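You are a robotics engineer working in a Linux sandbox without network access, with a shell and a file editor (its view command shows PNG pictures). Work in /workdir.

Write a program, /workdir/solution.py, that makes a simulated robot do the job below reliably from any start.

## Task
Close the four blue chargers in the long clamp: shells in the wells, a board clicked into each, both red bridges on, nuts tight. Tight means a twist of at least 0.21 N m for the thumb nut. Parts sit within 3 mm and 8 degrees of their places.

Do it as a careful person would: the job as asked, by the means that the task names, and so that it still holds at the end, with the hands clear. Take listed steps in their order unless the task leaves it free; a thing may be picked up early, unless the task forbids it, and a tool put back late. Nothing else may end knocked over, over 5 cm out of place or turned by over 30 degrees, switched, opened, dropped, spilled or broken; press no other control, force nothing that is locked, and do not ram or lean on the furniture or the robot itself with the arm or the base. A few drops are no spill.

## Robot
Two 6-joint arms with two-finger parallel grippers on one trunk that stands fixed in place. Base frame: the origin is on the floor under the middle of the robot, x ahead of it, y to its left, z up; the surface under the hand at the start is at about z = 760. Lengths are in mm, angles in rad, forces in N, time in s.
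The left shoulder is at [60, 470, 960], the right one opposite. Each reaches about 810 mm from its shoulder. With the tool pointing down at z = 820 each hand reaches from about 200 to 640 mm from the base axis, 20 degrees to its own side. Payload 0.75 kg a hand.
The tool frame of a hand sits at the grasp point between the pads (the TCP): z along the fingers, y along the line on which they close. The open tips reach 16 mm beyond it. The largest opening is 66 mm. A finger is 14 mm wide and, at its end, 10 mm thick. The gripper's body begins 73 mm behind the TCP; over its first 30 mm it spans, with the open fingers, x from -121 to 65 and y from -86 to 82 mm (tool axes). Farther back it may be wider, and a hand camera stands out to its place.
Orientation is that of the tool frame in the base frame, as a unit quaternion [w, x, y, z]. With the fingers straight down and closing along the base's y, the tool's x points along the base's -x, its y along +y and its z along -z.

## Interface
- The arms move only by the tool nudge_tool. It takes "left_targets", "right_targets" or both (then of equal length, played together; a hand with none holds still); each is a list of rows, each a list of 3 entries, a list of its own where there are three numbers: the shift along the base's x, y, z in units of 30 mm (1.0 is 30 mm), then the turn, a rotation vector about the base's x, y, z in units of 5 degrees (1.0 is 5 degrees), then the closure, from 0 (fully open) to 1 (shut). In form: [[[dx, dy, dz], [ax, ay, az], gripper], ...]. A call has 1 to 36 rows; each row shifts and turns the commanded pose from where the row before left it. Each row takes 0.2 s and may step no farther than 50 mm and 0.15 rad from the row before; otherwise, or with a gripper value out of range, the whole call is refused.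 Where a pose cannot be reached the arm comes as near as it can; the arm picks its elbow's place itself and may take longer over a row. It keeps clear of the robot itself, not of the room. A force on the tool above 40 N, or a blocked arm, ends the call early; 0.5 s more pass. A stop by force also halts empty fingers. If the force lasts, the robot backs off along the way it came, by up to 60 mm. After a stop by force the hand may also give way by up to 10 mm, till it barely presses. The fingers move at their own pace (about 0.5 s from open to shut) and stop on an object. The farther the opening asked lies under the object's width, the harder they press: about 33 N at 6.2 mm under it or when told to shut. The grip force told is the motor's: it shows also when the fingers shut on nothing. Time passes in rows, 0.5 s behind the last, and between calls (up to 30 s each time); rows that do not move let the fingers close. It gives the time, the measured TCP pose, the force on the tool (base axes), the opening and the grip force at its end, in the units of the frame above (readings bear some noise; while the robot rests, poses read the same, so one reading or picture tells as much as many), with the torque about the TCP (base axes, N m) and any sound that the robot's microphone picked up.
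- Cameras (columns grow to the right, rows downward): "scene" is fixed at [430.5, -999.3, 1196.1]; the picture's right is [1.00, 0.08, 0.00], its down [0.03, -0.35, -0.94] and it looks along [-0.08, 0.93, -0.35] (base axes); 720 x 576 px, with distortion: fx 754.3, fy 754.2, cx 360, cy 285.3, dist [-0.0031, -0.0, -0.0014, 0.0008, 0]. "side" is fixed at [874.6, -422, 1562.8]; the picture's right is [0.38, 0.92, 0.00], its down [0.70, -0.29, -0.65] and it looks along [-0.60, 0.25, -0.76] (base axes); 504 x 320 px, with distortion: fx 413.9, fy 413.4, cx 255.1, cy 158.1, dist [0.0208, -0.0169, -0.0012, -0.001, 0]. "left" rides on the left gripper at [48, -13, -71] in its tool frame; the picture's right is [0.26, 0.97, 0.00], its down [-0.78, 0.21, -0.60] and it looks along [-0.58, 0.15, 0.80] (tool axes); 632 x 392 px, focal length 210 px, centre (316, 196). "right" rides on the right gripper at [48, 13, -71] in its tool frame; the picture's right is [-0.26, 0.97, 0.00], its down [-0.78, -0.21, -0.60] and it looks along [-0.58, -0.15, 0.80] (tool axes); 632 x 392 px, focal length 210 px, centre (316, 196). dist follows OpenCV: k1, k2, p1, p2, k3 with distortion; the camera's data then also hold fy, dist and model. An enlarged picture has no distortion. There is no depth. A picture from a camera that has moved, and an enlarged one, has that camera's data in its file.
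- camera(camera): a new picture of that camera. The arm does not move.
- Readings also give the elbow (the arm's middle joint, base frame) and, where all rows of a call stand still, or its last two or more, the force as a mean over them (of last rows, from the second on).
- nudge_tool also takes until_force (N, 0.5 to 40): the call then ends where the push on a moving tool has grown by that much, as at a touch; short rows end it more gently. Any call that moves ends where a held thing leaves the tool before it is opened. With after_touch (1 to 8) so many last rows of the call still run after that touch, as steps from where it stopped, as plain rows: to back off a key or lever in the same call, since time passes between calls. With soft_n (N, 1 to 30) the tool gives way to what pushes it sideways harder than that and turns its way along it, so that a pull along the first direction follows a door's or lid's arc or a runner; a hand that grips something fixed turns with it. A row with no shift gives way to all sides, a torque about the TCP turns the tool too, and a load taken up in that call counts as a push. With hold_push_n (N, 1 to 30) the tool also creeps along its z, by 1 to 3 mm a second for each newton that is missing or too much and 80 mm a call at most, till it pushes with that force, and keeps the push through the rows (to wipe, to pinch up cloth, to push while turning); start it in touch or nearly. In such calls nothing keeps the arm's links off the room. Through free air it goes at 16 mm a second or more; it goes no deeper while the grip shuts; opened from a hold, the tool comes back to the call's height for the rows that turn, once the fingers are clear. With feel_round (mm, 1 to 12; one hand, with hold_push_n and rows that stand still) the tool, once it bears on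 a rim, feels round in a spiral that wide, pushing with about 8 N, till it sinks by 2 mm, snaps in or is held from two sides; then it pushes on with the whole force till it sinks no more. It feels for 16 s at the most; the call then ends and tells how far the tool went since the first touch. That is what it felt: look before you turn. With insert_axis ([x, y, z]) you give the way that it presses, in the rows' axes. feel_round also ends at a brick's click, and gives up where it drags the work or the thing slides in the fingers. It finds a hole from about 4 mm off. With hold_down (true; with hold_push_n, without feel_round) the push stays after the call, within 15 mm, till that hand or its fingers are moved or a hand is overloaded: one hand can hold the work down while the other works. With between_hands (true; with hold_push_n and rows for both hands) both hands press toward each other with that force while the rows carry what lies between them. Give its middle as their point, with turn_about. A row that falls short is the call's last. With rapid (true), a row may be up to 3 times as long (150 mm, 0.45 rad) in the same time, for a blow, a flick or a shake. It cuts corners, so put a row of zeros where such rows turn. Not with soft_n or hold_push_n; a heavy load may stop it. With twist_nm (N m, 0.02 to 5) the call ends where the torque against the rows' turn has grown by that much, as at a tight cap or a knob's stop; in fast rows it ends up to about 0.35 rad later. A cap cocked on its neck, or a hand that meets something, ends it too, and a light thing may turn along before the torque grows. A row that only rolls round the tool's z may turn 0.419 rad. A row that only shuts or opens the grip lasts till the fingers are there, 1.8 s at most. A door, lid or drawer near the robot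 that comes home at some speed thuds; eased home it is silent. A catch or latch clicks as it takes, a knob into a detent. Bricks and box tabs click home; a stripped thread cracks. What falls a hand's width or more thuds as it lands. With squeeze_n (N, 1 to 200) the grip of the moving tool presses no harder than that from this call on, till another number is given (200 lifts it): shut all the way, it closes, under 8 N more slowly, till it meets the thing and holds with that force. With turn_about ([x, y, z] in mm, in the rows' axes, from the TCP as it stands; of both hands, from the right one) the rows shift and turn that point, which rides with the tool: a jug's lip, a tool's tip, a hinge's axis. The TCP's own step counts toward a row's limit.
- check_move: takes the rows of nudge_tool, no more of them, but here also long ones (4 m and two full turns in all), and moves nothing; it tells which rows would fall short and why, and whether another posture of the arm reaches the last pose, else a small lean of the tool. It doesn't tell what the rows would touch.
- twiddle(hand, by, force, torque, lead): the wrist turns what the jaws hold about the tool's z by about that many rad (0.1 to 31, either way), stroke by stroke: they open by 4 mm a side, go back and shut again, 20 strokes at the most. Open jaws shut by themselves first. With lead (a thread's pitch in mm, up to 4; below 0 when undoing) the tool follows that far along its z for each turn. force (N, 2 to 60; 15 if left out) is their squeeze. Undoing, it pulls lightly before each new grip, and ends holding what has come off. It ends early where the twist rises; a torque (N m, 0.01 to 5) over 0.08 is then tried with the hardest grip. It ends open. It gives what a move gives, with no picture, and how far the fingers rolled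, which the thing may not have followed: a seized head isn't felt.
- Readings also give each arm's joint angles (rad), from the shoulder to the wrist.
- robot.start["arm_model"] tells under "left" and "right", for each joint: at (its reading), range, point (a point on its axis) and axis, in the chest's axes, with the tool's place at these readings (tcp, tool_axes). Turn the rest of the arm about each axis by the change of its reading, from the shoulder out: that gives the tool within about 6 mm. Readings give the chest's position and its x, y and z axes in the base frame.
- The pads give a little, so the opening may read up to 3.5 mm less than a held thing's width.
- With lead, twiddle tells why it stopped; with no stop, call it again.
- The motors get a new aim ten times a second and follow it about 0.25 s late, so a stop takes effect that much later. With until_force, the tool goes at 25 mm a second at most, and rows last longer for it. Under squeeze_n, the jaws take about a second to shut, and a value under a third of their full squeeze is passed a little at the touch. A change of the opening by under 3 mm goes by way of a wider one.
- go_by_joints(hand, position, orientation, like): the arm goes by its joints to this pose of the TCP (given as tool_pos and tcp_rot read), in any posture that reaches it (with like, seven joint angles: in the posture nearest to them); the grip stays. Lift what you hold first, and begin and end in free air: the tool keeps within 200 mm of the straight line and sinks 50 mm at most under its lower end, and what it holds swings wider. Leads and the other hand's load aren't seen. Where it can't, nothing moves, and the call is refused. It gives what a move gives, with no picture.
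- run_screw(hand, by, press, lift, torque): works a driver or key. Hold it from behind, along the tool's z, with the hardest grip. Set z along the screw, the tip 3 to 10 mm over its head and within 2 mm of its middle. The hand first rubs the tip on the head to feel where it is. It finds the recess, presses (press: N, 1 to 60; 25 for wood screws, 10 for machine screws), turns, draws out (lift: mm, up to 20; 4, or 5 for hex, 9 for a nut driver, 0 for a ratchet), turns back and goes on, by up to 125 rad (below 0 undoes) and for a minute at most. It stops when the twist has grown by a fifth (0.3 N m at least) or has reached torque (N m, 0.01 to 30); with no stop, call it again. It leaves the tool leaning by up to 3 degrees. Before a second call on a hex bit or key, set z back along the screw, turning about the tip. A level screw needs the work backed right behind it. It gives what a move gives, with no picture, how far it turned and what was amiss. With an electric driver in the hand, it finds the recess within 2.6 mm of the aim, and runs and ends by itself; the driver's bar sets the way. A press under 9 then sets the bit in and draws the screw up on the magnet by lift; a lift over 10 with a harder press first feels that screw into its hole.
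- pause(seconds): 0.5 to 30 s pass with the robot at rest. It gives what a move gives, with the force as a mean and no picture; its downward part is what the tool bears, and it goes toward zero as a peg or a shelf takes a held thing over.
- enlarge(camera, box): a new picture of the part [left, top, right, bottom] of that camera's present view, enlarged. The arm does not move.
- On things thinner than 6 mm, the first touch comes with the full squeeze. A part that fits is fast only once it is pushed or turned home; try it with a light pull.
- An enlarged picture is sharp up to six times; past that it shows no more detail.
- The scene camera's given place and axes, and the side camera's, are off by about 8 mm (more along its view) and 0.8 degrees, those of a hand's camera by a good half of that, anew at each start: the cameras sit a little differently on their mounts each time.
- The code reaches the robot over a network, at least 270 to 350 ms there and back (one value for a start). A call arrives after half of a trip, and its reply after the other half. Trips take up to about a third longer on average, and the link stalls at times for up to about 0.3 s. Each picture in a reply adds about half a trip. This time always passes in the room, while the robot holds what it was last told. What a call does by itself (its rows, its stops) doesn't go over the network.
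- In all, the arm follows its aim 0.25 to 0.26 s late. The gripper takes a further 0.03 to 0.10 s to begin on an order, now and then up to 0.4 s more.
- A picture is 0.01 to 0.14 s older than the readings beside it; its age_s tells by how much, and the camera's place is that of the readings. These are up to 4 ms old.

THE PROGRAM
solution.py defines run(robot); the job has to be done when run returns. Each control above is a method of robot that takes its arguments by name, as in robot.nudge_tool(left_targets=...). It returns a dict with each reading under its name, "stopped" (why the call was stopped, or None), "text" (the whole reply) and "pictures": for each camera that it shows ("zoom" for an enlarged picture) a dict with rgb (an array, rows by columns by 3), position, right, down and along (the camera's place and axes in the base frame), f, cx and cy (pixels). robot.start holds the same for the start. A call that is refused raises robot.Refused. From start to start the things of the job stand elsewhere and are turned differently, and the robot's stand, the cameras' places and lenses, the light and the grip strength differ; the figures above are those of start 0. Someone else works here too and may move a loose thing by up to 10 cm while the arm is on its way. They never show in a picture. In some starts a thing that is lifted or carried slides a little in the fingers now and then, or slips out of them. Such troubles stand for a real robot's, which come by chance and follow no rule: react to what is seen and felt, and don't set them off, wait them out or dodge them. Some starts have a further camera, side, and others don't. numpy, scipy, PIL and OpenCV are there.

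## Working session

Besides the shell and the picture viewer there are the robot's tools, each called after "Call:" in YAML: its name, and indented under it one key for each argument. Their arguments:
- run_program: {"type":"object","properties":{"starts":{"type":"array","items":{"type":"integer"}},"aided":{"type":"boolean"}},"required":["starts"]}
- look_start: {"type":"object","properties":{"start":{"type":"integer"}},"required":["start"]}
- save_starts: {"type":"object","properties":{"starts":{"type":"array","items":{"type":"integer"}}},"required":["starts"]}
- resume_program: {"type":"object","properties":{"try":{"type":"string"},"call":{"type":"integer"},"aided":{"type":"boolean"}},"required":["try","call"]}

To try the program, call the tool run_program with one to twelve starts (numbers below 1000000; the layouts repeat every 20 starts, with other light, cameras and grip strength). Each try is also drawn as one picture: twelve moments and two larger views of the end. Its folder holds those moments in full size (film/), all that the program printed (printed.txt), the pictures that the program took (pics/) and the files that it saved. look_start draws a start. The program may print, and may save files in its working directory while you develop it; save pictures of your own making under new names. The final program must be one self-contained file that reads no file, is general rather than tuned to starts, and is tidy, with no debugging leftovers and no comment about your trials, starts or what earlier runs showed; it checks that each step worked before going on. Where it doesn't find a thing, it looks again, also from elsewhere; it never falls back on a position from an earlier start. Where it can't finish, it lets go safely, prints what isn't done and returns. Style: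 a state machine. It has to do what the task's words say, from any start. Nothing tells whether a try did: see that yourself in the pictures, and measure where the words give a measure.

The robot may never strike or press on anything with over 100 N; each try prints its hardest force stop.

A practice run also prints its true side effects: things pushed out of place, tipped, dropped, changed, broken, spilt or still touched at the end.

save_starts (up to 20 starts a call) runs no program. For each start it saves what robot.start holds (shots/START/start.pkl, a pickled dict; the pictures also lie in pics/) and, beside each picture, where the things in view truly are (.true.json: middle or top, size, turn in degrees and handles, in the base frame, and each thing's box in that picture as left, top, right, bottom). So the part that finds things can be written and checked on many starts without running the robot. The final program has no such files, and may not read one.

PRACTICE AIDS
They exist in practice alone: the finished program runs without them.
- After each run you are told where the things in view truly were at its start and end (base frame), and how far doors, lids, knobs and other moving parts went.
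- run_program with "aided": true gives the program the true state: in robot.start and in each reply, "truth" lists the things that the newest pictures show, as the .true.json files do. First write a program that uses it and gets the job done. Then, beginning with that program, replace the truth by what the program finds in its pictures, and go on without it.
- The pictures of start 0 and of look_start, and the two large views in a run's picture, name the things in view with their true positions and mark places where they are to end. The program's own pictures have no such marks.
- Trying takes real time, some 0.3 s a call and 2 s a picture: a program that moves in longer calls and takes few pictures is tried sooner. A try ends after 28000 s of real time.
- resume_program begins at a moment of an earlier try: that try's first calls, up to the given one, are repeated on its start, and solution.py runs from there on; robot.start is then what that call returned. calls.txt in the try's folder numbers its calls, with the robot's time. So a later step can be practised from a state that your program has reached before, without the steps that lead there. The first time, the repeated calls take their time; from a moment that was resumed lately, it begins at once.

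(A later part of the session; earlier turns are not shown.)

```bash
cd /workdir; cat src/40_shapes.py src/50_hand.py src/60_survey.py
```

```text
# ------------------------------------------------------------------ shapes
# Each thing has its origin in the middle of its top face and its length along y.

TABLE = 760.0


def finger_outline(opening):
    """The fingers' edges as a hand's own camera sees them, in the tool frame."""
    tip, heel, front = np.array([4.9, 0.08, 14.79]), np.array([-1.36, 0.08, 14.79]), np.array([8.0, 2.19, 15.76])
    edges = np.vstack([line(front, front + [6.18, 12.99, -30], 20, GREEN), line(heel, tip, 4, GREEN),
                       line(heel + [-16.38, 4.59, -45], heel, 20, GREEN)])
    edges[:, 1] += opening / 2
    return np.vstack([edges, edges * [1, -1, 1, -1, 1, -1, 1, 1, 1]])


def finger_corners(opening):
    finger = np.array([[8, 0, 16], [8, 2.2, 16], [-1.4, 0, 15], [-1.4, 2.2, 15], [14, 15, -14], [24, 5, -42],
                       [24, 36, -42], [-34, 7, -75], [-34, 45, -75]]) + [0, opening / 2, 0]
    return finger, finger * [1, -1, 1]


def hand_surface(opening):
    """Points on the fingers and on the undersides of their rail, the camera and the motor."""
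    fingers = [np.linspace(a, b, 8) for finger in finger_corners(opening) for a, b in combinations(finger, 2)]
    return np.vstack([*fingers, lattice(span(32, 8), span(88, 8), [-73]), lattice(span(16, 8) + 50, span(32, 8), [-68]),
                      lattice(span(36, 9) - 86, span(45, 9), [-92])])


def paleness(rgb):
    red, green, _ = np.moveaxis(rgb, -1, 0)
    return np.clip(np.minimum((red / green - 0.78) / 0.1, (1.6 - red / green) / 0.1), -1, 1)


def blueness(rgb):
    _, green, blue = np.moveaxis(rgb, -1, 0)
    return np.clip((blue / green - 1.25) / 0.15, -1, 1)


def redness(rgb):
    red, green, blue = np.moveaxis(rgb, -1, 0)
    return np.clip((red / np.maximum(green, blue) - 1.35) / 0.25, -1, 1)


def brassiness(rgb):
    red, _, blue = np.moveaxis(rgb, -1, 0)
    return np.minimum(paleness(rgb), np.maximum((red / blue - 1.05) / 0.1, (blue > 215) - 1))


def tray_colours(rgb):
    return np.maximum(paleness(rgb), blueness(rgb))


@dataclass(eq=False)
class Kind:
    name: str
    half: tuple             # half its width and length
    height: float
    outline: np.ndarray     # the edges of its top face
    colour: object          # gives 1 for its colour and -1 for others
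    patch: float = 0.0      # how far along y from the middle that colour shows
    bite: float = 0.0       # how far the fingertips go under its top
    spins: tuple = (0,)     # turns about z that leave it the same
    hole: np.ndarray = None
    foot: tuple = ()        # lower edges that the camera of the holding hand sees
    skirt: float = 0.0      # how far down the sides look like the top face
    play: tuple = (6, 6, 0.7, 0.7, 0.7, 5)     # how far its pose may be from where it was last seen
    least_support: float = 0.55                 # the share of its outline that a picture must bear out

    @property
    def opening(self):
        return 2 * self.half[0] + 13

    def edges(self, eye):
        """The outline as seen from a place in the thing's frame: a skirt in view shows by its lower edge."""
        edges = self.outline.copy()
        near = np.cross(eye - edges[:, :3], edges[:, 3:6])[:, 2] > 0
        edges[near & ~edges[:, 6:].any(1), 2] -= self.skirt
        return edges

    def body(self, pose):
        return block(pose, self.half, -self.height, -0.5)


WELLS, POSTS, POCKETS = (101.0, 29.0, -29.0, -101.0), (65.0, -65.0), (-90.0, -30.0, 30.0, 90.0)
POST_HALF, STUD_TOP, TAB_HALF, TAB_HEIGHT = (4.5, 4.5), 50.5, (13.0, 160.0), 7.0

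CLAMP = Kind("clamp", (30.1, 135.0), 35.5, np.vstack(
    [rectangle((30.1, 135.0), 0, 5, RED)] + [placed(shift(y=y), stadium((12.45, 21.05), 0, 3.5, -RED)) for y in WELLS]),
    paleness)
TRAY = Kind("tray", (52.7, 125.2), 29.0, rectangle((52.7, 125.2), 0, 5, RED), tray_colours)
SHELL = Kind("shell", (10.0, 19.0), 57.0, stadium((8.55, 17.95), 0, 2, 0.7 * RED - 1.4 * BLUE), blueness, patch=15, bite=22,
             foot=stadium((9.8, 19.2), -39.5, 1.5, (BLUE - RED) / 2)[18:27])
SHELL_RIM = np.vstack([SHELL.outline, stadium((9.85, 19.1), 0, 1.5, ANY_CHANGE)])
PRONG_HEADS = np.vstack([placed(shift(y=y), rectangle((2.9, 0.55), -38, 0.7, RED)) for y in (-6.35, 6.35)])
SOCKET = rectangle((2.55, 6.2), 0, 1.2, -GREEN)
BASE_PLATE = rectangle((7.05, 15.3), -39, 1.5, 2 * GREEN - RED - BLUE)
BOARD = Kind("board", (7.95, 18.2), 40.0, np.vstack([stadium((7.9, 18.1), 0, 2.5, ANY_CHANGE), SOCKET]), paleness,
             patch=12, bite=16, hole=SOCKET, foot=BASE_PLATE[BASE_PLATE[:, 1] > 10], skirt=3.4)
SQUARE_HOLE, ROUND_HOLE = rectangle((5.55, 5.55), 0, 2.5, -RED), stadium((4.05, 4.05), 0, 1.5, -RED)
BRIDGE = Kind("bridge", (11.0, 53.9), 14.0, np.vstack([rectangle((11.0, 53.9), 0, 3, (RED - GREEN) / 2), SQUARE_HOLE]),
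              redness, patch=45, bite=12, spins=(0, 180), least_support=0.75)
NUT = Kind("nut", (14.0, 14.0), 16.0, np.vstack([stadium((13.4, 13.4), 0, 2.5, ANY_CHANGE), ROUND_HOLE]),
           brassiness, patch=9, bite=13, spins=tuple(range(0, 360, 15)), hole=ROUND_HOLE,
           play=(6, 6, 1, 8, 8, 0.1))
EMPTY_POCKETS = {SHELL: stadium((11.15, 20.5), 0, 4, -RED), BOARD: rectangle((7.2, 17.8), 0, 4, -RED)}

# How a part may land after it has slipped. The nut on its rim has its origin on its axis, which lies along y.
BOSS = np.vstack([stadium((9.0, 9.0), 0, 2, ANY_CHANGE), ROUND_HOLE])
RIM_ARC = placed(turn(x=90), stadium((14.0, 14.0), 0, 2, ANY_CHANGE)[3:19])
UPTURNED_NUT = replace(NUT, name="upturned nut", hole=BOSS,
                       outline=np.vstack([stadium((13.6, 13.6), -4, 2.5, ANY_CHANGE), ROUND_HOLE]))
EDGEWISE_NUT = Kind("edgewise nut", (14.0, 8.0), 14.0, np.vstack(
    [placed(turn(z=spin) @ shift(y=6), np.vstack([RIM_ARC, line((14, -12, 0), (14, 0, 0), 5, ANY_CHANGE)]))
     for spin in (0, 180)]), brassiness, patch=2, bite=5, spins=(0, 180))
EDGEWISE_BRIDGE = replace(BRIDGE, name="edgewise bridge", half=(7.0, 53.9), height=22.0,
                          outline=rectangle((7.0, 53.9), 0, 3, (RED - GREEN) / 2))
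FALLEN = {NUT: (UPTURNED_NUT, EDGEWISE_NUT), BRIDGE: (EDGEWISE_BRIDGE,)}


@dataclass(eq=False)
class Part:
    """A part, at a pose in the frame of what carries it: a fixture, a hand or (None) the table."""
    kind: Kind
    carrier: object
    local: np.ndarray


@dataclass(eq=False)
class Seat(Part):
    """A place for a part, which it enters at a depth above its end; it may stop short by the leeway."""
    depth: float
    leeway: float = 3.5


RIM, CAP_TOP = 26.0, 29.0     # heights of a seated shell and of its clicked board over the clamp
SHELL_SEATS = [Seat(SHELL, CLAMP, shift(0, y, RIM), 17, leeway=5) for y in WELLS]
BOARD_SEATS = [Seat(BOARD, CLAMP, shift(0, y, CAP_TOP), 38, leeway=19) for y in WELLS]
BRIDGE_SEATS = [Seat(BRIDGE, CLAMP, shift(0, y, CAP_TOP + BRIDGE.height), 22) for y in POSTS]
NUT_SEATS = [Seat(NUT, CLAMP, shift(0, y, CAP_TOP + BRIDGE.height + NUT.height), 7, leeway=9.5) for y in POSTS]
JOB = SHELL_SEATS + BOARD_SEATS + BRIDGE_SEATS + NUT_SEATS
TRAY_POCKETS = ([Seat(SHELL, TRAY, shift(27, y, 33), 15) for y in POCKETS]
                + [Seat(BOARD, TRAY, shift(-27, y, 21.8), 18) for y in POCKETS])
RESTS = TRAY_POCKETS + SHELL_SEATS[:1] + [Seat(BRIDGE, TRAY, shift(0, y, BRIDGE.height), 0) for y in (-95, -60, 0, 60, 95)]


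# ------------------------------------------------------------------ a hand and its camera


class Hand(Arm):
    """An arm with the camera that rides on it."""

    def __init__(self, link, name):
        super().__init__(link, name)
        self.told_mount = invert(self.told) @ Shot(link.robot.start["pictures"][name]).pose
        self.mount = self.told_mount
        self.load = None

    def placing(self, pose):
        """The tool's pose that puts the load at this pose."""
        return pose @ invert(self.load.local)

    def check_hold(self):
        if self.opening < self.load.kind.half[0]:
            part, self.load = self.load, None
            raise Trouble(f"the {part.kind.name} has slipped out of the fingers")

    def holds_askew(self):
        """Whether the load's axis is too far from the wrist's to be turned about it."""
        return lean_of(self.load.local @ DOWN) > 5 or norm(self.load.local[:2, 3]) > 3.5

    def picture(self):
        return self.link.call("camera", camera=self.name)["pictures"][self.name]

    def close_up(self, pixel):
        """A shot of what lies round this pixel, three times enlarged."""
        x, y = np.clip(pixel, [105, 65], [525, 325]).astype(int).tolist()
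        reply = self.link.call("enlarge", camera=self.name, box=[x - 105, y - 65, x + 105, y + 65])
        return self.develop(reply["pictures"]["zoom"])

    def develop(self, picture):
        shot = Shot(picture)
        shot.hand, shot.joints = self, self.joints_at(shot.pose @ invert(self.told_mount))
        self.situate(shot)
        for body in finger_corners(self.opening):
            shot.cover(carry(shot.tool, body))
        return shot

    def situate(self, shot):
        shot.tool = self.pose_at(shot.joints + self.offsets)
        shot.pose = shot.tool @ self.mount

    def find_mount(self, pictures):
        """How the camera truly sits on the hand, from the fingers in these pictures."""
        shot = Shot(pictures[0])
        shot.rgb = np.mean([60 * np.log(p["rgb"] + np.float32(10)) for p in pictures], axis=0)
        shot.pose = self.told_mount
        model = finger_outline(self.opening)
        moves = moves_about(shot.pose, span(10, 1), span(10, 1), span(20, 2), [0], [0], [0])
        tool = shot.search(model, np.eye(4), moves)
        fit = shot.fit(model, tool, shot.pose, [3, 3, 6, 0.25, 0.25, 0.25], expected=np.eye(4))
        return fit._replace(pose=invert(fit.pose) @ self.told_mount)


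class Atlas:
    """A Kalman filter over both arms' joint offsets, their cameras' mounts and the two fixtures' places."""

    SLOTS = {"right": np.arange(12), "left": np.arange(12, 24), "clamp": np.arange(24, 27), "tray": np.arange(27, 30)}
    OFFSET_SPREAD = [1.0, 1.0, 1.0, 2.5, 2.5, 2.5]
    FIT_SPREAD = [0.3, 0.3, 0.4, 0.1, 0.15, 0.05]
    DRIFT = 0.1     # degrees of offset that a radian of joint travel may bring

    def __init__(self, hands):
        self.hands, self.known, self.seen_at = hands, set(), {}
        self.state = np.zeros(30)
        self.spread = np.diag(np.square((self.OFFSET_SPREAD + [3, 3, 6, 0.25, 0.25, 0.25]) * 2 + [100, 100, 30] * 2))

    def pose(self, fixture, state=None):
        x, y, yaw = (self.state if state is None else state)[self.SLOTS[fixture.name]]
        return shift(x, y, TABLE + fixture.height) @ turn(z=yaw)

    def reset(self, slots, values, covariance):
        self.state[slots] = values
        self.spread[slots], self.spread[:, slots] = 0, 0
        self.spread[np.ix_(slots, slots)] = covariance
        self.publish()

    def set_mount(self, hand, fit):
        self.reset(self.SLOTS[hand.name][6:], as_vector(invert(hand.told_mount) @ fit.pose), invert(fit.information))

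    def set_place(self, fixture, pose):
        self.reset(self.SLOTS[fixture.name], [*pose[:2, 3], heading(pose)], np.diag(np.square([60, 60, 20])))
        self.known.add(fixture)

    def loosen(self, fixture):
        """Allows for a loose fixture's having been nudged."""
        slots = self.SLOTS[fixture.name]
        self.spread[slots, slots] += np.square([3, 3, 1.5])

    def publish(self):
        for hand in self.hands:
            own = self.state[self.SLOTS[hand.name]]
            hand.offsets, hand.mount = np.radians(own[:6]), hand.told_mount @ as_pose(own[6:])

    def linearise(self, shot, fixture, pose, state):
        """How far from the given pose the fixture should appear in the shot, and the slopes of that."""
        hand, slots = shot.hand, self.SLOTS[shot.hand.name]

        def apparent(values):
            camera = hand.pose_at(shot.joints + np.radians(values[slots[:6]])) @ hand.told_mount
            camera = camera @ as_pose(values[slots[6:]])
            return as_vector(invert(pose) @ shot.pose @ invert(camera) @ self.pose(fixture, values))

        here, slopes = apparent(state), np.zeros((6, 30))
        for slot in (*slots, *self.SLOTS[fixture.name]):
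            slopes[:, slot] = (apparent(state + 0.01 * np.eye(30)[slot]) - here) / 0.01
        return here, slopes

    def doubt(self, shot, fixture):
        """The covariance of where the fixture will appear in the shot."""
        slots = self.SLOTS[shot.hand.name][:6]
        travel = abs(shot.joints - self.seen_at.get(shot.hand.name, shot.joints)).sum()
        self.spread[slots, slots] += self.DRIFT ** 2 * travel
        self.seen_at[shot.hand.name] = shot.joints
        slopes = self.linearise(shot, fixture, self.pose(fixture), self.state)[1]
        return slopes @ self.spread @ slopes.T + np.diag(np.square(self.FIT_SPREAD))

    def learn(self, shot, fixture, fit):
        """Takes in a fit of the fixture, unless it is too far from what was expected."""
        noise = 4 * invert(fit.information) + np.diag(np.square(self.FIT_SPREAD))
        state = self.state
        for _ in range(3):
            here, slopes = self.linearise(shot, fixture, fit.pose, state)
            surprise = slopes @ (state - self.state) - here
            weights = invert(slopes @ self.spread @ slopes.T + noise)
            gain = self.spread @ slopes.T @ weights
            state = self.state + gain @ surprise
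        if surprise @ weights @ surprise > 60:
            return False
        self.state, self.spread = state, self.spread - gain @ slopes @ self.spread
        self.publish()
        shot.hand.situate(shot)
        return True


# ------------------------------------------------------------------ finding things from afar

CELL = 2.0
PLAN_X, PLAN_Y = np.arange(170, 660, CELL), np.arange(-640, 480, CELL)


def plan_view(shot, height):
    """The picture laid on a level plane, and where that plane is seen steeply enough."""
    points = lattice(PLAN_X, PLAN_Y, [TABLE + height]).reshape(len(PLAN_X), len(PLAN_Y), 3)
    pixels = shot.project(points)
    steep = norm(points[..., :2] - shot.eye[:2], axis=2) < 1.5 * (shot.eye[2] - TABLE - height)
    return sample(shot.rgb, pixels) + 1, (sample(shot.free, pixels) > 0.9) & steep


def stencil(half, margin, yaw):
    """Masks of a turned rectangle and of the margin round it."""
    steps = span(norm(half) + margin, CELL)
    local = carry(turn(z=-yaw), lattice(steps, steps, [0]))[:, :2].reshape(len(steps), len(steps), 2)
    beyond = (abs(local) - half).max(2)
    inside, around = beyond < 0, (beyond > 2) & (beyond < margin)
    return (inside / inside.sum()).astype(np.float32), (around / around.sum()).astype(np.float32)


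def matches(shot, kind, yaws, count):
    """The poses on the table at which the shot best shows a patch of the kind's size and colour."""
    rgb, seen = plan_view(shot, kind.height)
    evidence = (np.clip(kind.colour(rgb), -1, 1) * seen).astype(np.float32)
    scores = []
    for yaw in yaws:
        inside, around = stencil(kind.half, 14, yaw)
        scores.append(cv2.filter2D(evidence, -1, inside - around, borderType=cv2.BORDER_CONSTANT) / 2)
    best, poses = np.max(scores, axis=0), []
    while len(poses) < count and best.max() > 0.35:
        i, j = np.unravel_index(best.argmax(), best.shape)
        yaw = yaws[np.argmax([score[i, j] for score in scores])]
        poses.append(shift(PLAN_X[i], PLAN_Y[j], TABLE + kind.height) @ turn(z=yaw))
        cv2.circle(best, (int(j), int(i)), int(max(kind.half[0], 25) / CELL), -1, -1)
    return poses
```

```bash
cd /workdir; cat src/70_bench.py src/80_plans.py
```

```text
# ------------------------------------------------------------------ what lies where

PLAY_IN_GRIP = (0.4, 5, 5, 8, 0.4, 0.6)     # between the pads a part can slide and swivel


def shows(shot, kind, fit, least_support):
    """Whether a fitted outline has the edges, the hole and the colour of its kind."""
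    if fit.support < least_support or fit.count < 0.3 * len(kind.outline):
        return False
    if kind.hole is not None and shot.fit(kind.hole, fit.pose, fit.pose, [0.1] * 6, reaches=(2,)).support < 0.5:
        return False
    patches = carry(fit.pose, lattice(span(2, 1), np.add.outer([kind.patch, -kind.patch], span(2, 1)).ravel(), [0]))
    colours = kind.colour(sample(shot.rgb, shot.project(patches)) + 1)[shot.sees(patches)]
    return bool(np.sum(colours + 0.4) >= 0)


def by_prongs(shot, pose):
    """A held shell's pose, corrected by the prongs' heads where they show on its floor; they tell its swivel best."""
    heads, eye = PRONG_HEADS[:, :3], carry(invert(pose), shot.eye)
    at_rim = heads + (eye - heads) * heads[:, 2:] / (heads[:, 2:] - eye[2])
    prongs = PRONG_HEADS[np.all(abs(at_rim[:, :2]) < [7, 13], axis=1)]
    if len(prongs) < 9:
        return pose
    close = shot.hand.close_up(shot.project(pose[:3, 3]))
    close.uncover()
    better = close.fit(SHELL_RIM, pose, pose, PLAY_IN_GRIP, reaches=(6, 4)).pose
    better = close.search(prongs, better, moves_about(better, [0], [0], [0], span(8, 0.25), span(1, 0.5), [0]))
    better = close.fit(np.vstack([SHELL_RIM, prongs]), better, better, PLAY_IN_GRIP, reaches=(4, 3)).pose
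    return better if close.fit(prongs, better, better, [0.01] * 6, reaches=(2,)).support > 0.5 else pose


class Bench:
    """What is known of the fixtures and the parts, kept up from the hands' pictures."""

    def __init__(self, hands):
        self.atlas = Atlas(hands)
        self.parts = [Part(pocket.kind, TRAY, pocket.local) for pocket in TRAY_POCKETS]
        self.fitted = []        # the parts that are in their final places
        self.sought = [BRIDGE, NUT]     # the kinds that may lie on the table
        self.spots = []         # places on the mat, each with how far round it the mat is bare

    def frame_of(self, carrier):
        if isinstance(carrier, Hand):
            return carrier.pose
        return self.atlas.pose(carrier) if carrier else np.eye(4)

    def pose(self, part):
        return self.frame_of(part.carrier) @ part.local

    def place(self, part, carrier, pose):
        part.carrier, part.local = carrier, invert(self.frame_of(carrier)) @ pose

    def pick_up(self, part, hand, pose):
        """Books a part as held; the pads draw it to their middle and square it up."""
        self.place(part, hand, pose)
        x, _, z = part.local[:3, 3]
        axis = part.local[:3, 2]
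        part.local = shift(x, 0, z) @ turn(y=np.degrees(np.arctan2(-axis[0], -axis[2]))) @ invert(ACROSS)
        hand.load = part

    def put_down(self, hand, carrier, pose):
        self.place(hand.load, carrier, pose)
        hand.load = None

    def located(self, part):
        return part.carrier not in (CLAMP, TRAY) or part.carrier in self.atlas.known

    def still_at(self, part, pose):
        return self.located(part) and norm(gap(pose, self.pose(part))[:3]) < 20

    def occupant(self, seat):
        return next((part for part in self.parts if part.kind is seat.kind and part.carrier is seat.carrier
                     and norm(part.local[:2, 3] - seat.local[:2, 3]) < 20), None)

    def spares(self, seat):
        """The parts whose place is known and that may be brought to a seat; one that sits badly in it comes first."""
        if not self.located(seat):
            return []
        parts = [part for part in self.parts if part.kind is seat.kind and part not in self.fitted and self.located(part)]
        return [self.occupant(seat)] if self.occupant(seat) else parts

    def blocks(self, *left_out):
        blocks = [fixture.body(self.atlas.pose(fixture)) for fixture in self.atlas.known]
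        if CLAMP in self.atlas.known:
            clamp = self.atlas.pose(CLAMP)
            blocks += [block(clamp @ shift(y=y), POST_HALF, 0, STUD_TOP) for y in POSTS]
            blocks.append(block(clamp, TAB_HALF, -CLAMP.height, TAB_HEIGHT - CLAMP.height))
        return blocks + [part.kind.body(self.pose(part)) for part in self.parts
                         if part not in left_out and self.located(part)]

    def outline(self, fixture):
        if fixture is CLAMP:
            return CLAMP.outline
        return np.vstack([TRAY.outline] + [
            placed(pocket.local, pocket.kind.outline[::2]) if self.occupant(pocket)
            else placed(shift(*pocket.local[:2, 3]), EMPTY_POCKETS[pocket.kind]) for pocket in TRAY_POCKETS])

    def observe(self, shot):
        """Learns from the fixtures in a shot. The tray is loose: if it does not show where it was, it is sought anew."""
        for fixture in (CLAMP, TRAY):
            if fixture in self.atlas.known and self.follow(shot, fixture):
                continue
            if fixture is TRAY:
                self.atlas.known.discard(TRAY)
            self.discover(shot, fixture)

    def follow(self, shot, fixture):
        """Fits a fixture near its known place; false if enough of it is in view and does not fit."""
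        expected = self.atlas.pose(fixture)
        outline = shot.exposed(self.outline(fixture), expected, self.blocks())
        if len(shot.visible(outline, expected)) < 50:
            return True
        doubt = self.atlas.doubt(shot, fixture)
        x, y, z, _, _, yaw = np.clip(2.5 * np.sqrt(np.diag(doubt)), [6, 6, 0, 0, 0, 0], [28, 28, 8, 0, 0, 3])
        step = max(x, y, 12) / 12
        moves = moves_about(expected, span(x, step), span(y, step), span(z, 4), [0], [0], span(yaw, 1.5))
        pose = shot.search(outline, expected, moves, width=1.5 * step ** 0.5)
        fit = shot.fit(outline, pose, expected, 4 * doubt, reaches=(7, 5, 3, 2), expected=expected)
        return fit.support > 0.6 and self.atlas.learn(shot, fixture, fit)

    def discover(self, shot, fixture):
        outline, fits = self.outline(fixture), []
        for pose in matches(shot, fixture, np.arange(-42, 43, 6), 2):
            moves = moves_about(pose, span(8, 2.6), span(24, 3), span(20, 10), [0], [0], span(3, 3))
            pose = shot.search(outline, pose, moves, width=2.5)
            fits.append(shot.fit(outline, pose, pose, [20, 20, 15, 3, 3, 5], reaches=(10, 7, 5, 3, 2)))
        ends = lattice([0], [-fixture.half[1], fixture.half[1]], [0])
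        fits = [fit for fit in fits if fit.support > 0.8 and fit.count > 0.6 * len(fixture.outline)
                and shot.sees(carry(fit.pose, ends)).any()]
        if not fits:
            return False
        fit = max(fits, key=lambda fit: fit.support * fit.count)
        if fixture not in self.atlas.known:
            self.atlas.set_place(fixture, fit.pose)
        return self.atlas.learn(shot, fixture, fit)

    def measure(self, shot, kind, expected, reach, spread, part, least_support):
        """The pose of a part that is within reach of where it is expected, or None."""
        edges = shot.exposed(kind.edges(carry(invert(expected), shot.eye)), expected, self.blocks(part))
        moves = moves_about(expected, span(reach, 1), span(reach, 1), [0], [0], [0], span(min(reach, 6), 3))
        fit = shot.fit(edges, shot.search(edges, expected, moves), expected, spread, expected=expected)
        return fit.pose if shows(shot, kind, fit, least_support) else None

    def confirm(self, shot, part, reach, spread):
        """Corrects a resting part's pose from the shot; tells whether it is there."""
        pose = self.measure(shot, part.kind, self.pose(part), reach, spread, part, part.kind.least_support)
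        if pose is not None:
            self.place(part, part.carrier, pose)
        return pose is not None

    def upturned(self, shot, nut):
        """Whether the shot shows a nut with its boss up."""
        return self.measure(shot, UPTURNED_NUT, self.pose(nut), 10, NUT.play, nut, 0.75) is not None

    def confirm_load(self, shot):
        """Corrects how the load lies between the pads; tells whether it is seen."""
        hand, kind, expected = shot.hand, shot.hand.load.kind, self.pose(shot.hand.load)
        shot.uncover()
        shot.cover(carry(shot.tool, finger_corners(hand.opening)[hand.side < 0]), margin=0.5)
        edges, pivot = kind.edges(carry(invert(expected), shot.eye)), expected @ shift(z=-6)
        moves = moves_about(pivot, [0], span(max(kind.half[1] / 3, 10), 1), span(16, 1), span(20, 4), [0], [0])
        fit = shot.fit(edges, shot.search(edges, expected, moves), pivot, PLAY_IN_GRIP, expected=expected)
        if len(kind.foot) and carry(invert(fit.pose), shot.eye)[1] > 28:
            edges = np.vstack([edges, kind.foot])
            fit = shot.fit(edges, fit.pose, pivot, PLAY_IN_GRIP, reaches=(7, 4, 3, 2), expected=expected)
        seen = shows(shot, kind, fit, kind.least_support)
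        if seen:
            self.place(hand.load, hand, by_prongs(shot, fit.pose) if kind is SHELL else fit.pose)
        return seen

    def recount(self, shot, kind):
        """Adds the parts of a kind that the shot shows in pockets that were thought empty."""
        for pocket in TRAY_POCKETS:
            if pocket.kind is kind and TRAY in self.atlas.known and not self.occupant(pocket):
                if self.measure(shot, kind, self.pose(pocket), 2, [1, 1, 0.5, 0.5, 0.5, 2], None, 0.7) is not None:
                    self.parts.append(Part(kind, TRAY, pocket.local))

    def spot(self, shot, kind):
        """Adds the bridges or nuts that the shot shows on the table."""
        circular = kind.half[0] == kind.half[1]
        yaws, spread = ([0], [6, 6, 1, 6, 6, 0.1]) if circular else (np.arange(-90, 90, 7.5), [8, 8, 1, 1, 1, 6])
        guesses = sorted(range(-75, 91, 15), key=abs) if kind is EDGEWISE_NUT else [0]
        for patch, guess in product(matches(shot, kind, yaws, 4), guesses):
            if clearance([patch[:3, 3]], self.blocks()) > 8.5:
                pose = self.measure(shot, kind, patch @ turn(z=guess), 8, spread, None, 0.75)
                if pose is not None and clearance([pose[:3, 3]], self.blocks()) > 8.5:
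                    self.parts.append(Part(kind, None, pose))

    def take_stock(self, shot):
        """Adds the loose parts and the bare places that the shot shows."""
        for kind in self.sought:
            self.spot(shot, kind)
        rgb, seen = plan_view(shot, 0)
        bare = seen & (rgb[..., 1] > 1.2 * rgb[..., 0]) & (rgb[..., 1] > rgb[..., 2]) & (PLAN_X > 190)[:, None]
        room = cv2.distanceTransform(bare.astype(np.uint8), cv2.DIST_L2, 5) * CELL
        self.spots += [(PLAN_X[i], PLAN_Y[j], room[i, j]) for i, j in np.argwhere(room > 40) if i % 10 == j % 10 == 0]


# ------------------------------------------------------------------ choosing hands and grips

HOVER = 26.0                # a held part waits this far over the mouth of its seat
TILTS = range(0, 41, 4)     # a hand reaches farther with its fingers leaning outward
RELAY_COST = 14.0           # in degrees of tilt

Plan = namedtuple("Plan", "cost hand part spin grip seat")


def gripping(kind, tilt=0.0, along=0.0):
    """The tool's pose on a part: closing across it, the camera toward its +y."""
    return shift(0, along, -kind.bite / 3) @ turn(x=tilt) @ ACROSS @ shift(z=2 / 3 * kind.bite - TIP_Z)


def facing(hand):
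    """Seats are taken so that the hand leans, and its camera looks, toward the other hand's side."""
    return turn(z=0 if hand.name == "right" else 180)


def tipping(height, start, end):
    """The tool's way as it tips a part about a point at this height over the mat, from one lean to another."""
    return [shift(z=height) @ turn(*lean) @ ACROSS @ shift(-TIP_X, 0, 5 - TIP_Z) for lean in np.linspace(start, end, 6)]


# A bridge falls flat once it is past its tipping point; a nut is first stood on its rim and then set on its boss.
RIGHTINGS = {EDGEWISE_BRIDGE: [tipping(17, (0, 0), (0, 42))],
             EDGEWISE_NUT: [tipping(14, (30, 0), (-46, 0))],
             UPTURNED_NUT: [tipping(height, (30, 0), (-46, 0)) for height in (9, 14)]}


class Planner:
    def __init__(self, bench, right, left):
        self.bench, self.right, self.left = bench, right, left

    def strain(self, hand, tool, kind, blocks):
        """What speaks against a pose of the tool: infinite if it is out of reach or meets something."""
        lifted = shift(z=35) @ tool
        if not (hand.reaches(tool) and hand.reaches(lifted)):
            return np.inf
        room = clearance(carry(tool, hand_surface(kind.opening)), blocks)
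        return 4 * max(6 - room, 0) + 0.8 * max(22 - hand.stretch(lifted), 0) if room > -2 else np.inf

    def end_strain(self, hand, seat, grip, blocks):
        return self.strain(hand, self.bench.pose(seat) @ shift(z=seat.leeway) @ facing(hand) @ grip, seat.kind, blocks)

    def moves(self, hand, part, seats):
        """The ways in which one hand can bring a part to one of the seats."""
        kind, pose, blocks = part.kind, self.bench.pose(part), self.bench.blocks(part)
        spins = [turn(z=spin) @ facing(hand) for spin in kind.spins]
        for tilt in TILTS:
            ways = []
            for along in (0, -15, 15, -30, 30) if kind is BRIDGE else (0,):
                grip = gripping(kind, tilt, along)
                starts = [self.strain(hand, pose @ spin @ grip, kind, blocks)
                          + abs(wrap(heading(pose @ spin @ facing(hand)))) / 100 for spin in spins]
                for seat in seats if min(starts) < np.inf else ():
                    if not (tilt and seat in NUT_SEATS):
                        cost = tilt + abs(along) / 2 + min(starts) + self.end_strain(hand, seat, grip, blocks)
                        ways += [Plan(cost, hand, part, spins[np.argmin(starts)], grip, seat)] * int(cost < np.inf)
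            yield from ways
            if len({way.seat for way in ways if way.cost < tilt + 6}) == len(seats):
                return

    def onward_cost(self, rest, seat):
        stand_in = Part(rest.kind, rest.carrier, rest.local)
        return min((way.cost for way in self.moves(self.right, stand_in, [seat])), default=np.inf)

    def bare_spots(self, kind, *near):
        """The places on the mat with room for a part, the nearest first."""
        roomy = {(x, y) for x, y, room in self.bench.spots if room > kind.half[1] + 12}
        return sorted(roomy, key=lambda spot: norm(np.subtract(spot, near)))

    def rests(self, kind):
        """Where a part can be left for another grip."""
        seats = [rest for rest in RESTS if rest.kind is kind and self.bench.located(rest)]
        if kind in (BRIDGE, NUT):
            nearest = self.bare_spots(kind, 300, -200 if kind is NUT else 0)
            seats += [Seat(kind, None, shift(x, y, TABLE + kind.height), 0) for x, y in nearest[:4]]
        return [rest for rest in seats if not self.bench.occupant(rest)]

    def turning_places(self, hand, part):
        """Places on the bare mat where the hand has room to right a fallen part, with its wrist well bent throughout."""
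        kind, blocks = part.kind, self.bench.blocks(part)
        for (x, y), yaw in product(self.bare_spots(kind, 300, -300 * hand.side)[:40:2], range(0, 360, 30)):
            place = shift(x, y, TABLE) @ turn(z=yaw)
            tools = [place @ facing(hand) @ tool for tool in RIGHTINGS[kind][0]]
            if all(hand.joints_at(tool)[4] > 0.4 and self.strain(hand, tool, kind, blocks) == 0 for tool in tools):
                yield Seat(kind, None, place @ shift(z=kind.height), 0)

    def salvage(self, seat):
        """The best move that brings a fallen part to where it can be righted; None if there is none."""
        fallen = [part for part in self.bench.parts if part.kind in FALLEN.get(seat.kind, ())]
        ways = [way for hand, part in product((self.right, self.left), fallen)
                for place in islice(self.turning_places(hand, part), 3) for way in self.moves(hand, part, [place])]
        return min(ways, key=lambda way: way.cost, default=None)

    def route(self, seat):
        """The best next move toward filling the seat, directly or by way of a rest; None if there is none."""
        spares = self.bench.spares(seat)
        ways = [way for hand in (self.right, self.left)[:1 + (seat.kind is SHELL)] for part in spares
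                for way in self.moves(hand, part, [seat])]
        if spares and min((way.cost for way in ways), default=np.inf) > 24:
            onward = {rest: self.onward_cost(rest, seat) for rest in self.rests(seat.kind) if rest is not seat}
            rests = [rest for rest, cost in onward.items() if cost < np.inf]
            for hand, part in product((self.left, self.right), spares if rests else ()):
                if hand is self.left or part.carrier is None:
                    ways += [way._replace(cost=RELAY_COST + max(way.cost, onward[way.seat]) + way.cost / 10)
                             for way in self.moves(hand, part, rests)]
        return min(ways, key=lambda way: way.cost) if ways else self.salvage(seat)

    def detour(self, plan, seat):
        """The plan for a part that is already held, changed to end at a rest on its way to the seat; or None."""
        blocks = self.bench.blocks(plan.part)
        ways = [plan._replace(cost=self.end_strain(plan.hand, rest, plan.grip, blocks) + self.onward_cost(rest, seat),
                              seat=rest) for rest in self.rests(seat.kind)]
        return min((way for way in ways if way.cost < np.inf), key=lambda way: way.cost, default=None)

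    def forecast(self, seats):
        """The cost of filling these seats in this order."""
        parts, fitted, total = self.bench.parts, self.bench.fitted, 0.0
        self.bench.parts, self.bench.fitted = [replace(part) for part in parts], []
        for seat in seats:
            for _ in range(3):
                plan = self.route(seat)
                total += plan.cost if plan else 1000
                if plan:
                    plan.part.carrier, plan.part.local = plan.seat.carrier, plan.seat.local
                if plan and plan.seat is seat:
                    self.bench.fitted.append(plan.part)
                    break
        self.bench.parts, self.bench.fitted = parts, fitted
        return total

    def well_order(self):
        """A leaning hand wants empty wells behind it, but the well nearest the tray may be needed as a rest."""
        return min((SHELL_SEATS, SHELL_SEATS[1:] + SHELL_SEATS[:1]), key=self.forecast)
```

```bash
cd /workdir; cat src/90_job.py
```

```text
# ------------------------------------------------------------------ the job

CLEAR_HEIGHT = 875.0        # on the way, nothing hangs lower than this
MOST_TROUBLES, MOST_POPS = 24, 40       # for one seat
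OVERSHOOT = 10.0            # a part is let down at most this far past its seat
STROKE = 2.6                # rad that the last joint turns to either side
MOST_STROKES = 14
LIGHT_GRIP, FULL_GRIP = 12, 200
SEATED_TWIST, LEAST_TWIST, GOOD_TWIST = 0.1, 0.235, 0.25    # N m; much more would pop the boards out of their clicks
PROBES = [(0, 0), (0, 0), (0.9, 0), (-0.9, 0), (0, 2), (0, -2), (1.8, 0), (-1.8, 0)]    # aims at a seat, try by try


def vantage(x, y, z, pitch, yaw):
    return shift(x, y, z) @ turn(y=pitch) @ turn(z=yaw) @ DOWN


PARKS = {"right": vantage(300, -400, 1080, 0, -60), "left": vantage(300, 300, 1080, 0, -15)}
VANTAGES = {"right": [vantage(380, -260, 1100, 8, 15), vantage(490, -260, 1060, 8, 15), vantage(450, -200, 1000, 0, -60),
                      vantage(450, -500, 1020, 0, -90), vantage(330, -130, 1020, 0, -90)],
            "left": [PARKS["left"], vantage(480, 280, 1060, 8, -15), vantage(420, 260, 1020, 0, 60),
                     vantage(330, 130, 1020, 0, 90)]}


class Job:
    """The state machine: each state is a method that gives the next one."""

    def __init__(self, robot):
        self.link = Link(robot)
        self.right, self.left = Hand(self.link, "right"), Hand(self.link, "left")
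        self.bench = Bench([self.right, self.left])
        self.planner = Planner(self.bench, self.right, self.left)
        self.open_seats = list(JOB)
        self.hand = self.right      # the hand at work; the other one is parked
        self.plan = None
        self.origin = None          # where the part in hand was taken from
        self.twist = 0.0            # how tight the nut at work has been turned
        self.troubles = self.pops = self.probes = self.strokes = self.silent_presses = 0

    def run(self):
        state = self.survey
        while state:
            try:
                state = state()
            except Trouble as trouble:
                print(f"Trouble: {trouble}.")
                self.troubles += 1
                state = self.recover if self.troubles <= MOST_TROUBLES else self.give_up

    # ---- moving and looking

    def employ(self, hand):
        if hand is not self.hand:
            self.travel(PARKS[self.hand.name])
        self.hand = hand

    def travel(self, goal):
        """Moves up, across and down, unless the goal is close by."""
        hand, goal = self.hand, self.hand.drawn_in(goal)
        hang = TIP_Z + (hand.load.kind.height if hand.load else 0)
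        vias = [hand.drawn_in(shift(z=CLEAR_HEIGHT + hang - pose[2, 3]) @ pose)
                for pose in (hand.pose, goal) if pose[2, 3] - hang < CLEAR_HEIGHT]
        step = gap(hand.pose, goal)
        hand.sweep(*(vias if norm(step[:2]) > 30 or norm(step[3:]) > 40 else []), goal, pace=20 if hand.load else 35)

    def look(self):
        shot = self.hand.develop(self.hand.picture())
        self.bench.observe(shot)
        return shot

    def views(self):
        """Shots from where the hand is, then from higher up, then from farther back."""
        yield self.look()
        for step in (shift(z=30), shift(y=-25 * self.hand.side, z=20)):
            self.hand.sweep(self.hand.drawn_in(step @ self.hand.pose))
            yield self.look()

    def seat_pose(self):
        """Where the part is to end, turned as the hand will hold it there."""
        seat = self.plan.seat
        pose = self.bench.pose(seat)
        if seat in BOARD_SEATS:
            shell = self.bench.pose(self.bench.occupant(Part(SHELL, CLAMP, seat.local)))
            pose = shift(*shell[:2, 3], pose[2, 3]) @ turn(z=heading(shell))
        if seat in NUT_SEATS:
            return pose @ turn(z=np.degrees(self.hand.joints_at(pose @ self.plan.grip)[5] + STROKE))
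        return pose @ facing(self.hand)

    def standing(self):
        """How high the part stands over its seat."""
        return self.bench.pose(self.plan.part)[2, 3] - self.bench.pose(self.plan.seat)[2, 3]

    def unclicked(self):
        """How many of the boards in the clamp have not been heard to click, or have popped out again."""
        return sum(bool(self.bench.occupant(seat)) for seat in BOARD_SEATS) - self.link.clicks

    # ---- states: finding

    def survey(self):
        """Both cameras learn how they sit on their hands, and find the fixtures and the parts."""
        for hand, count in ((self.left, 1), (self.right, 3)):
            pictures = [self.link.robot.start["pictures"][hand.name]]
            hand.take_command()
            for pose in VANTAGES[hand.name][:count]:
                hand.sweep(pose)
                pictures.append(hand.picture())
            self.bench.atlas.set_mount(hand, hand.find_mount(pictures))
            shots = [hand.develop(picture) for picture in pictures]
            for step in (self.bench.observe, self.bench.take_stock):
                for shot in shots:
                    hand.situate(shot)
                    step(shot)
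        self.open_seats[:4] = self.planner.well_order()
        return self.choose

    def choose(self):
        if not self.open_seats:
            return self.finish
        self.plan = self.planner.route(self.open_seats[0])
        return self.approach if self.plan else self.search

    def search(self):
        """Looks from one place after another until there is a way to go on."""
        seat, self.bench.spots = self.open_seats[0], []
        for hand in (self.hand, self.left if self.hand is self.right else self.right):
            self.employ(hand)
            for pose in sorted(VANTAGES[hand.name], key=lambda pose: norm(gap(hand.pose, pose)[:2])):
                self.travel(pose)
                shot = self.look()
                self.bench.take_stock(shot)
                self.bench.recount(shot, seat.kind)
                if self.planner.route(seat):
                    return self.choose
        self.troubles += MOST_TROUBLES // 2
        raise Trouble(f"no {seat.kind.name} was found within reach")

    def look_below(self):
        """Seeks a part that has slipped or been tipped over, however it has landed."""
        self.bench.sought += [kind for kind in FALLEN.get(self.plan.part.kind, ()) if kind not in self.bench.sought]
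        self.plan = None
        self.travel(shift(z=max(CLEAR_HEIGHT - self.hand.pose[2, 3], 0)) @ self.hand.pose)
        for shot in self.views():
            self.bench.take_stock(shot)
        return self.choose

    # ---- states: bringing a part to its seat

    def approach(self):
        """Hovers over the part and makes sure of its place."""
        _, hand, part, spin, grip, _ = self.plan
        self.employ(hand)
        hand.closure, expected = closure_for(part.kind.opening), self.bench.pose(part)
        self.travel(shift(z=part.kind.bite + 26) @ upright(expected) @ spin @ grip)
        self.bench.atlas.loosen(TRAY)
        for shot in self.views():
            if part.kind is NUT and self.bench.upturned(shot, part):
                part.kind, self.plan = UPTURNED_NUT, None
                raise Trouble("the nut lies upside down")
            if self.bench.located(part) and self.bench.confirm(shot, part, 10, part.kind.play):
                break
        else:
            if self.bench.located(part):
                self.bench.parts.remove(part)
            self.bench.take_stock(shot)
        if not self.bench.still_at(part, expected) or part not in self.bench.parts:
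            raise Trouble(f"the {part.kind.name} is not where it was")
        return self.grasp

    def grasp(self):
        _, hand, part, spin, grip, _ = self.plan
        kind, pose, tips = part.kind, self.bench.pose(part), shift(z=TIP_Z)
        goal = upright(pose) @ spin @ grip
        step = gap(hand.pose, goal)
        if norm(step[:2]) > 5 or step[2] < -kind.bite - 40:
            hand.sweep(shift(z=kind.bite + 15) @ goal)
        if hand.lower(goal @ tips, tips, 3, aim=1.2) and gap(hand.pose, goal)[2] < -kind.bite / 2:
            raise Trouble(f"the fingers met something over the {kind.name}")
        hand.set_opening(0, squeeze_n=FULL_GRIP)
        if abs(hand.opening - 2 * kind.half[0] + 1) > 3:
            raise Trouble(f"the fingers closed to {hand.opening:.0f} mm on the {kind.name}")
        if gap(hand.pose, goal)[2] > 3:
            raise Trouble(f"the fingers sank too far down the {kind.name}")
        self.origin = next((seat for seat in RESTS + JOB if self.bench.occupant(seat) is part),
                           Seat(kind, part.carrier, part.local @ spin @ facing(hand), 0))
        self.bench.pick_up(part, hand, pose @ spin)
        self.twist = self.probes = self.strokes = 0
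        hand.rise(self.origin.depth + 8)
        return self.bring

    def bring(self):
        """Holds the part over its seat and looks at both."""
        hand, seat, expected = self.hand, self.plan.seat, self.seat_pose()
        self.travel(hand.placing(expected @ shift(z=seat.depth + HOVER)))
        hand.check_hold()
        self.bench.atlas.loosen(TRAY)
        if not any(self.bench.confirm_load(shot) for shot in self.views()):
            print(f"The {seat.kind.name} is felt but not seen in the fingers.")
        if seat.carrier is TRAY and not self.bench.still_at(seat, expected):
            self.plan = self.plan._replace(seat=None)
            raise Trouble("the tray is not where it was")
        if seat in NUT_SEATS and hand.holds_askew():
            self.plan = self.plan._replace(seat=None)
            raise Trouble("the nut lies askew in the fingers")
        return self.insert

    def divert(self):
        """Finds a place to put down a part that cannot go where it was meant to."""
        for pose in VANTAGES[self.hand.name]:
            if plan := self.planner.detour(self.plan, self.open_seats[0]):
                self.plan = plan
                return self.bring
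            self.travel(pose)
            self.bench.take_stock(self.look())
        self.troubles += MOST_TROUBLES // 2
        raise Trouble(f"there is no place to put the {self.plan.part.kind.name} down")

    def insert(self):
        hand, seat = self.hand, self.plan.seat
        pose = self.seat_pose() @ shift(*PROBES[self.probes % len(PROBES)])
        foot = shift(z=-min(seat.kind.height, 45))
        goal, point = pose @ foot, hand.load.local @ foot
        step = gap(hand.pose @ point, goal)
        if seat in NUT_SEATS:
            hand.take_command()
        if norm(step[:2]) > 5 or norm(step[3:]) > 4 or step[2] < -seat.depth - HOVER - 15:
            hand.sweep(hand.placing(pose @ shift(z=seat.depth + HOVER - 8)))
        met = hand.lower(goal @ shift(z=-OVERSHOOT), point, seat.depth + OVERSHOOT, push=5)
        hand.check_hold()
        if met and self.standing() < seat.leeway:
            return self.thread if seat in NUT_SEATS else self.release
        self.probes += 1
        standing = self.standing()
        hand.rise(seat.depth - standing + 8)
        raise Trouble(f"the {seat.kind.name} stopped {standing:.0f} mm over its seat")

    def release(self):
        _, hand, part, _, _, seat = self.plan
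        self.bench.put_down(hand, seat.carrier, shift(z=-self.standing()) @ upright(self.bench.pose(part)) @ facing(hand))
        hand.set_opening(part.kind.opening)
        hand.rise(part.kind.bite + 20, step=12)
        return self.click if seat in BOARD_SEATS else self.verify

    def turn_over(self):
        """Rights a fallen part: grips it, tips it in the air, sets it down and draws the fingers off it."""
        hand, part = self.hand, self.plan.part
        place = shift(z=-part.kind.height) @ upright(self.bench.pose(part)) @ facing(hand)
        for way in RIGHTINGS[part.kind]:
            aloft = [shift(z=20) @ place @ tool for tool in way]
            hand.sweep(aloft[0])
            hand.lower(place @ way[0], np.eye(4), 10, aim=1.2)
            hand.set_opening(0)
            hand.rise(12)
            hand.sweep(*aloft[1:])
            hand.lower(shift(z=-8) @ place @ way[-1], np.eye(4), 15, aim=1.2, push=5)
            hand.set_opening(part.kind.opening)
            hand.sweep(hand.pose @ shift(z=-25), *aloft[::-1])
        raise Trouble(f"the {part.kind.name} had to be righted")

    # ---- states: fastening

    def press(self, top):
        """Pushes down on a top face with the shut fingertips, until a click is heard."""
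        hand, tips, clicks = self.hand, shift(TIP_X, 0, TIP_Z), self.link.clicks
        hand.closure = 1.0
        self.travel(shift(z=18) @ top @ ACROSS @ invert(tips))
        hand.lower(shift(z=-8) @ top @ ACROSS, tips, 14, aim=1.5, push=16, until=lambda: self.link.clicks > clicks)
        hand.rise(20, step=12)
        self.silent_presses = 0 if self.link.clicks > clicks else self.silent_presses + 1

    def settle_clicks(self):
        """Mends the count for sounds that went unheard: a board that stays silent under press after press is home."""
        if self.unclicked() < 0 or self.silent_presses >= 4:
            self.link.clicks += self.unclicked()
            self.silent_presses = 0

    def click(self):
        """Presses the board home, beside its socket."""
        for along in (8, -8):
            if self.unclicked() > 0:
                self.press(self.seat_pose() @ shift(y=along))
        self.hand.set_opening(BOARD.opening)
        return self.verify

    def thread(self):
        """Gives the nut its first turn, so that it stays on the stud when it is let go."""
        hand = self.hand
        self.bench.put_down(hand, CLAMP, self.seat_pose() @ shift(z=self.standing()))
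        hand.roll(STROKE, hand.told[:3, 3] + [0, 0, 3] - hand.pose_at(hand.command)[:3, 3])
        return self.screw

    def nut_miss(self):
        """The shift that brings the fingers to their place on the nut."""
        return gap(self.hand.pose, self.seat_pose() @ shift(z=self.standing() + TIP_Z - 11))[:3]

    def regrip(self, angle, squeeze):
        """Lets go of the nut, sees how far down it is, turns the wrist back and grips it again."""
        hand = self.hand
        hand.set_opening(NUT.opening + 1)
        self.bench.confirm(self.look(), self.plan.part, 3, (1, 1, 3, 1, 1, 0.1))
        hand.roll(angle)
        for _ in range(3):
            if norm(self.nut_miss() * [1, 1, 0.7]) > 2.5:
                hand.roll(angle + 1.3, 0.8 * self.nut_miss())
                hand.roll(angle)
        nudge = 0.7 * self.nut_miss() - [0, 0, 1]
        hand.set_opening(0, squeeze_n=squeeze)
        if abs(hand.opening - 2 * NUT.half[0] + 1) > 3:
            raise Trouble(f"the fingers closed to {hand.opening:.0f} mm on the nut")
        return nudge

    def straddle(self):
        """Sets the open fingers round a nut that is on its stud."""
        hand, goal = self.hand, self.seat_pose() @ shift(z=self.standing() + 2) @ self.plan.grip
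        self.travel(shift(z=35) @ goal)
        self.check_seat()
        hand.take_command()
        if hand.lower(goal, np.eye(4), 12, aim=1.5) and gap(hand.pose, goal)[2] < -4:
            raise Trouble("the fingers met something over the nut")
        return self.screw

    def screw(self):
        """One stroke of the wrist with a light grip; near the seat it goes in steps and stops where the nut begins to bear."""
        hand, nudge, twists = self.hand, self.regrip(-STROKE, LIGHT_GRIP), [0.0]
        self.strokes += 1
        angles = np.linspace(-STROKE, STROKE, 18 if self.standing() < 1.8 else 2)[1:]
        for angle in angles:
            hand.roll(angle, nudge / len(angles))
            twists.append(hand.twist)
            if self.standing() < 1.8 and np.mean(twists[-2:]) > SEATED_TWIST:
                return self.tighten
        return self.screw if self.strokes < MOST_STROKES else self.tighten

    def tighten(self):
        """Turns the nut on in small steps with the full grip, until the mean twist is safely over the least that is asked."""
        hand, twists = self.hand, [0.0] * 8
        enough = GOOD_TWIST if self.pops < 3 else LEAST_TWIST
        self.regrip(-1.0, FULL_GRIP)
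        while hand.command[5] < STROKE and np.mean(twists[-8:]) < enough and self.unclicked() <= 0:
            hand.roll(hand.command[5] + (0.04 if max(twists[-3:]) > 1.5 * SEATED_TWIST else 0.1))
            twists.append(hand.twist)
        self.twist = np.mean(twists[-8:])
        if self.unclicked() > 0:
            hand.roll(hand.command[5] - 1.6)
            self.twist = 0.0
        hand.set_opening(NUT.opening)
        hand.rise(30, step=12)
        return self.reclick if self.unclicked() > 0 else self.verify

    def reclick(self):
        """Presses the boards home again, through the bridge under the slackened nut."""
        for seat in BOARD_SEATS:
            if abs(seat.local[1, 3] - self.plan.seat.local[1, 3]) < BRIDGE.half[1]:
                self.press(self.bench.pose(seat) @ shift(z=BRIDGE.height))
        self.settle_clicks()
        self.hand.set_opening(NUT.opening)
        self.pops += 1
        print("A board popped under the load; the nut was slackened and the board pressed home again.")
        return self.straddle if self.pops <= MOST_POPS else self.give_up

    # ---- states: checking and ending

    def check_seat(self, felt=False):
        """Measures the part in its seat; one that is neither seen nor felt there is given up for lost."""
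        part = self.plan.part
        spread = (2, 2, 2, 2, 2, min(part.kind.play[5], 3))
        if not any(self.bench.confirm(shot, part, 4, spread) for shot in self.views()) and not felt:
            self.bench.parts.remove(part)
            raise Trouble(f"the {part.kind.name} is not seen in its seat")

    def verify(self):
        """Looks whether the part sits where it was put."""
        part, seat = self.plan.part, self.plan.seat
        self.check_seat(felt=self.twist > 0 or seat in BOARD_SEATS and self.unclicked() <= 0)
        if seat is self.open_seats[0]:
            if self.standing() > 2.5:
                raise Trouble(f"the {part.kind.name} stands {self.standing():.1f} mm over its seat")
            if part.kind in (SHELL, BRIDGE) and abs(wrap(heading(part.local), 180)) > 5:
                raise Trouble(f"the {part.kind.name} sits turned")
            self.settle_clicks()
            if self.unclicked() > 0:
                raise Trouble("a board is not clicked home")
            if part.kind is NUT and self.twist < LEAST_TWIST:
                raise Trouble("the nut is not yet tight")
            self.bench.fitted.append(part)
            self.open_seats.remove(seat)
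            self.troubles = self.pops = 0
        return self.turn_over if part.kind in RIGHTINGS else self.choose

    def recover(self):
        """Goes on from whatever the hand still holds or has put down."""
        if not self.plan:
            return self.choose
        hand, part, seat = self.hand, self.plan.part, self.plan.seat
        if hand.load:
            hand.check_hold()
            return self.bring if seat else self.divert
        hand.set_opening(part.kind.opening)
        if part in self.bench.parts and (part.carrier is hand or part.kind in RIGHTINGS):
            self.bench.parts.remove(part)
            return self.look_below
        if hand.pose[2, 3] < CLEAR_HEIGHT:
            hand.rise(25, step=12)
        if self.bench.occupant(seat) is part and seat in BOARD_SEATS + NUT_SEATS:
            return self.click if part.kind is BOARD else self.straddle
        return self.choose

    def give_up(self):
        """Puts back what the hand holds and lets go."""
        hand = self.hand
        if hand.load:
            self.plan, self.probes = self.plan._replace(seat=self.origin), 0
        for _ in range(4):
            with suppress(Trouble):
                if hand.load and self.plan.seat:
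                    self.bring()
                    self.insert()
                    self.release()
        with suppress(Trouble):
            if hand.load:
                hand.lower(shift(z=TABLE - hand.pose[2, 3]) @ hand.pose, np.eye(4), 100)
        with suppress(Trouble):
            hand.load = None
            hand.set_opening(NUT.opening)
        return self.finish

    def finish(self):
        with suppress(Trouble):
            self.travel(PARKS[self.hand.name])
        for kind in (SHELL, BOARD, BRIDGE, NUT):
            if count := sum(seat.kind is kind for seat in self.open_seats):
                print(f"Not done: {count} x {kind.name}.")
        if not self.open_seats:
            print("Done: the four chargers are closed in the clamp and both nuts are tight.")


def run(robot):
    Job(robot).run()
```

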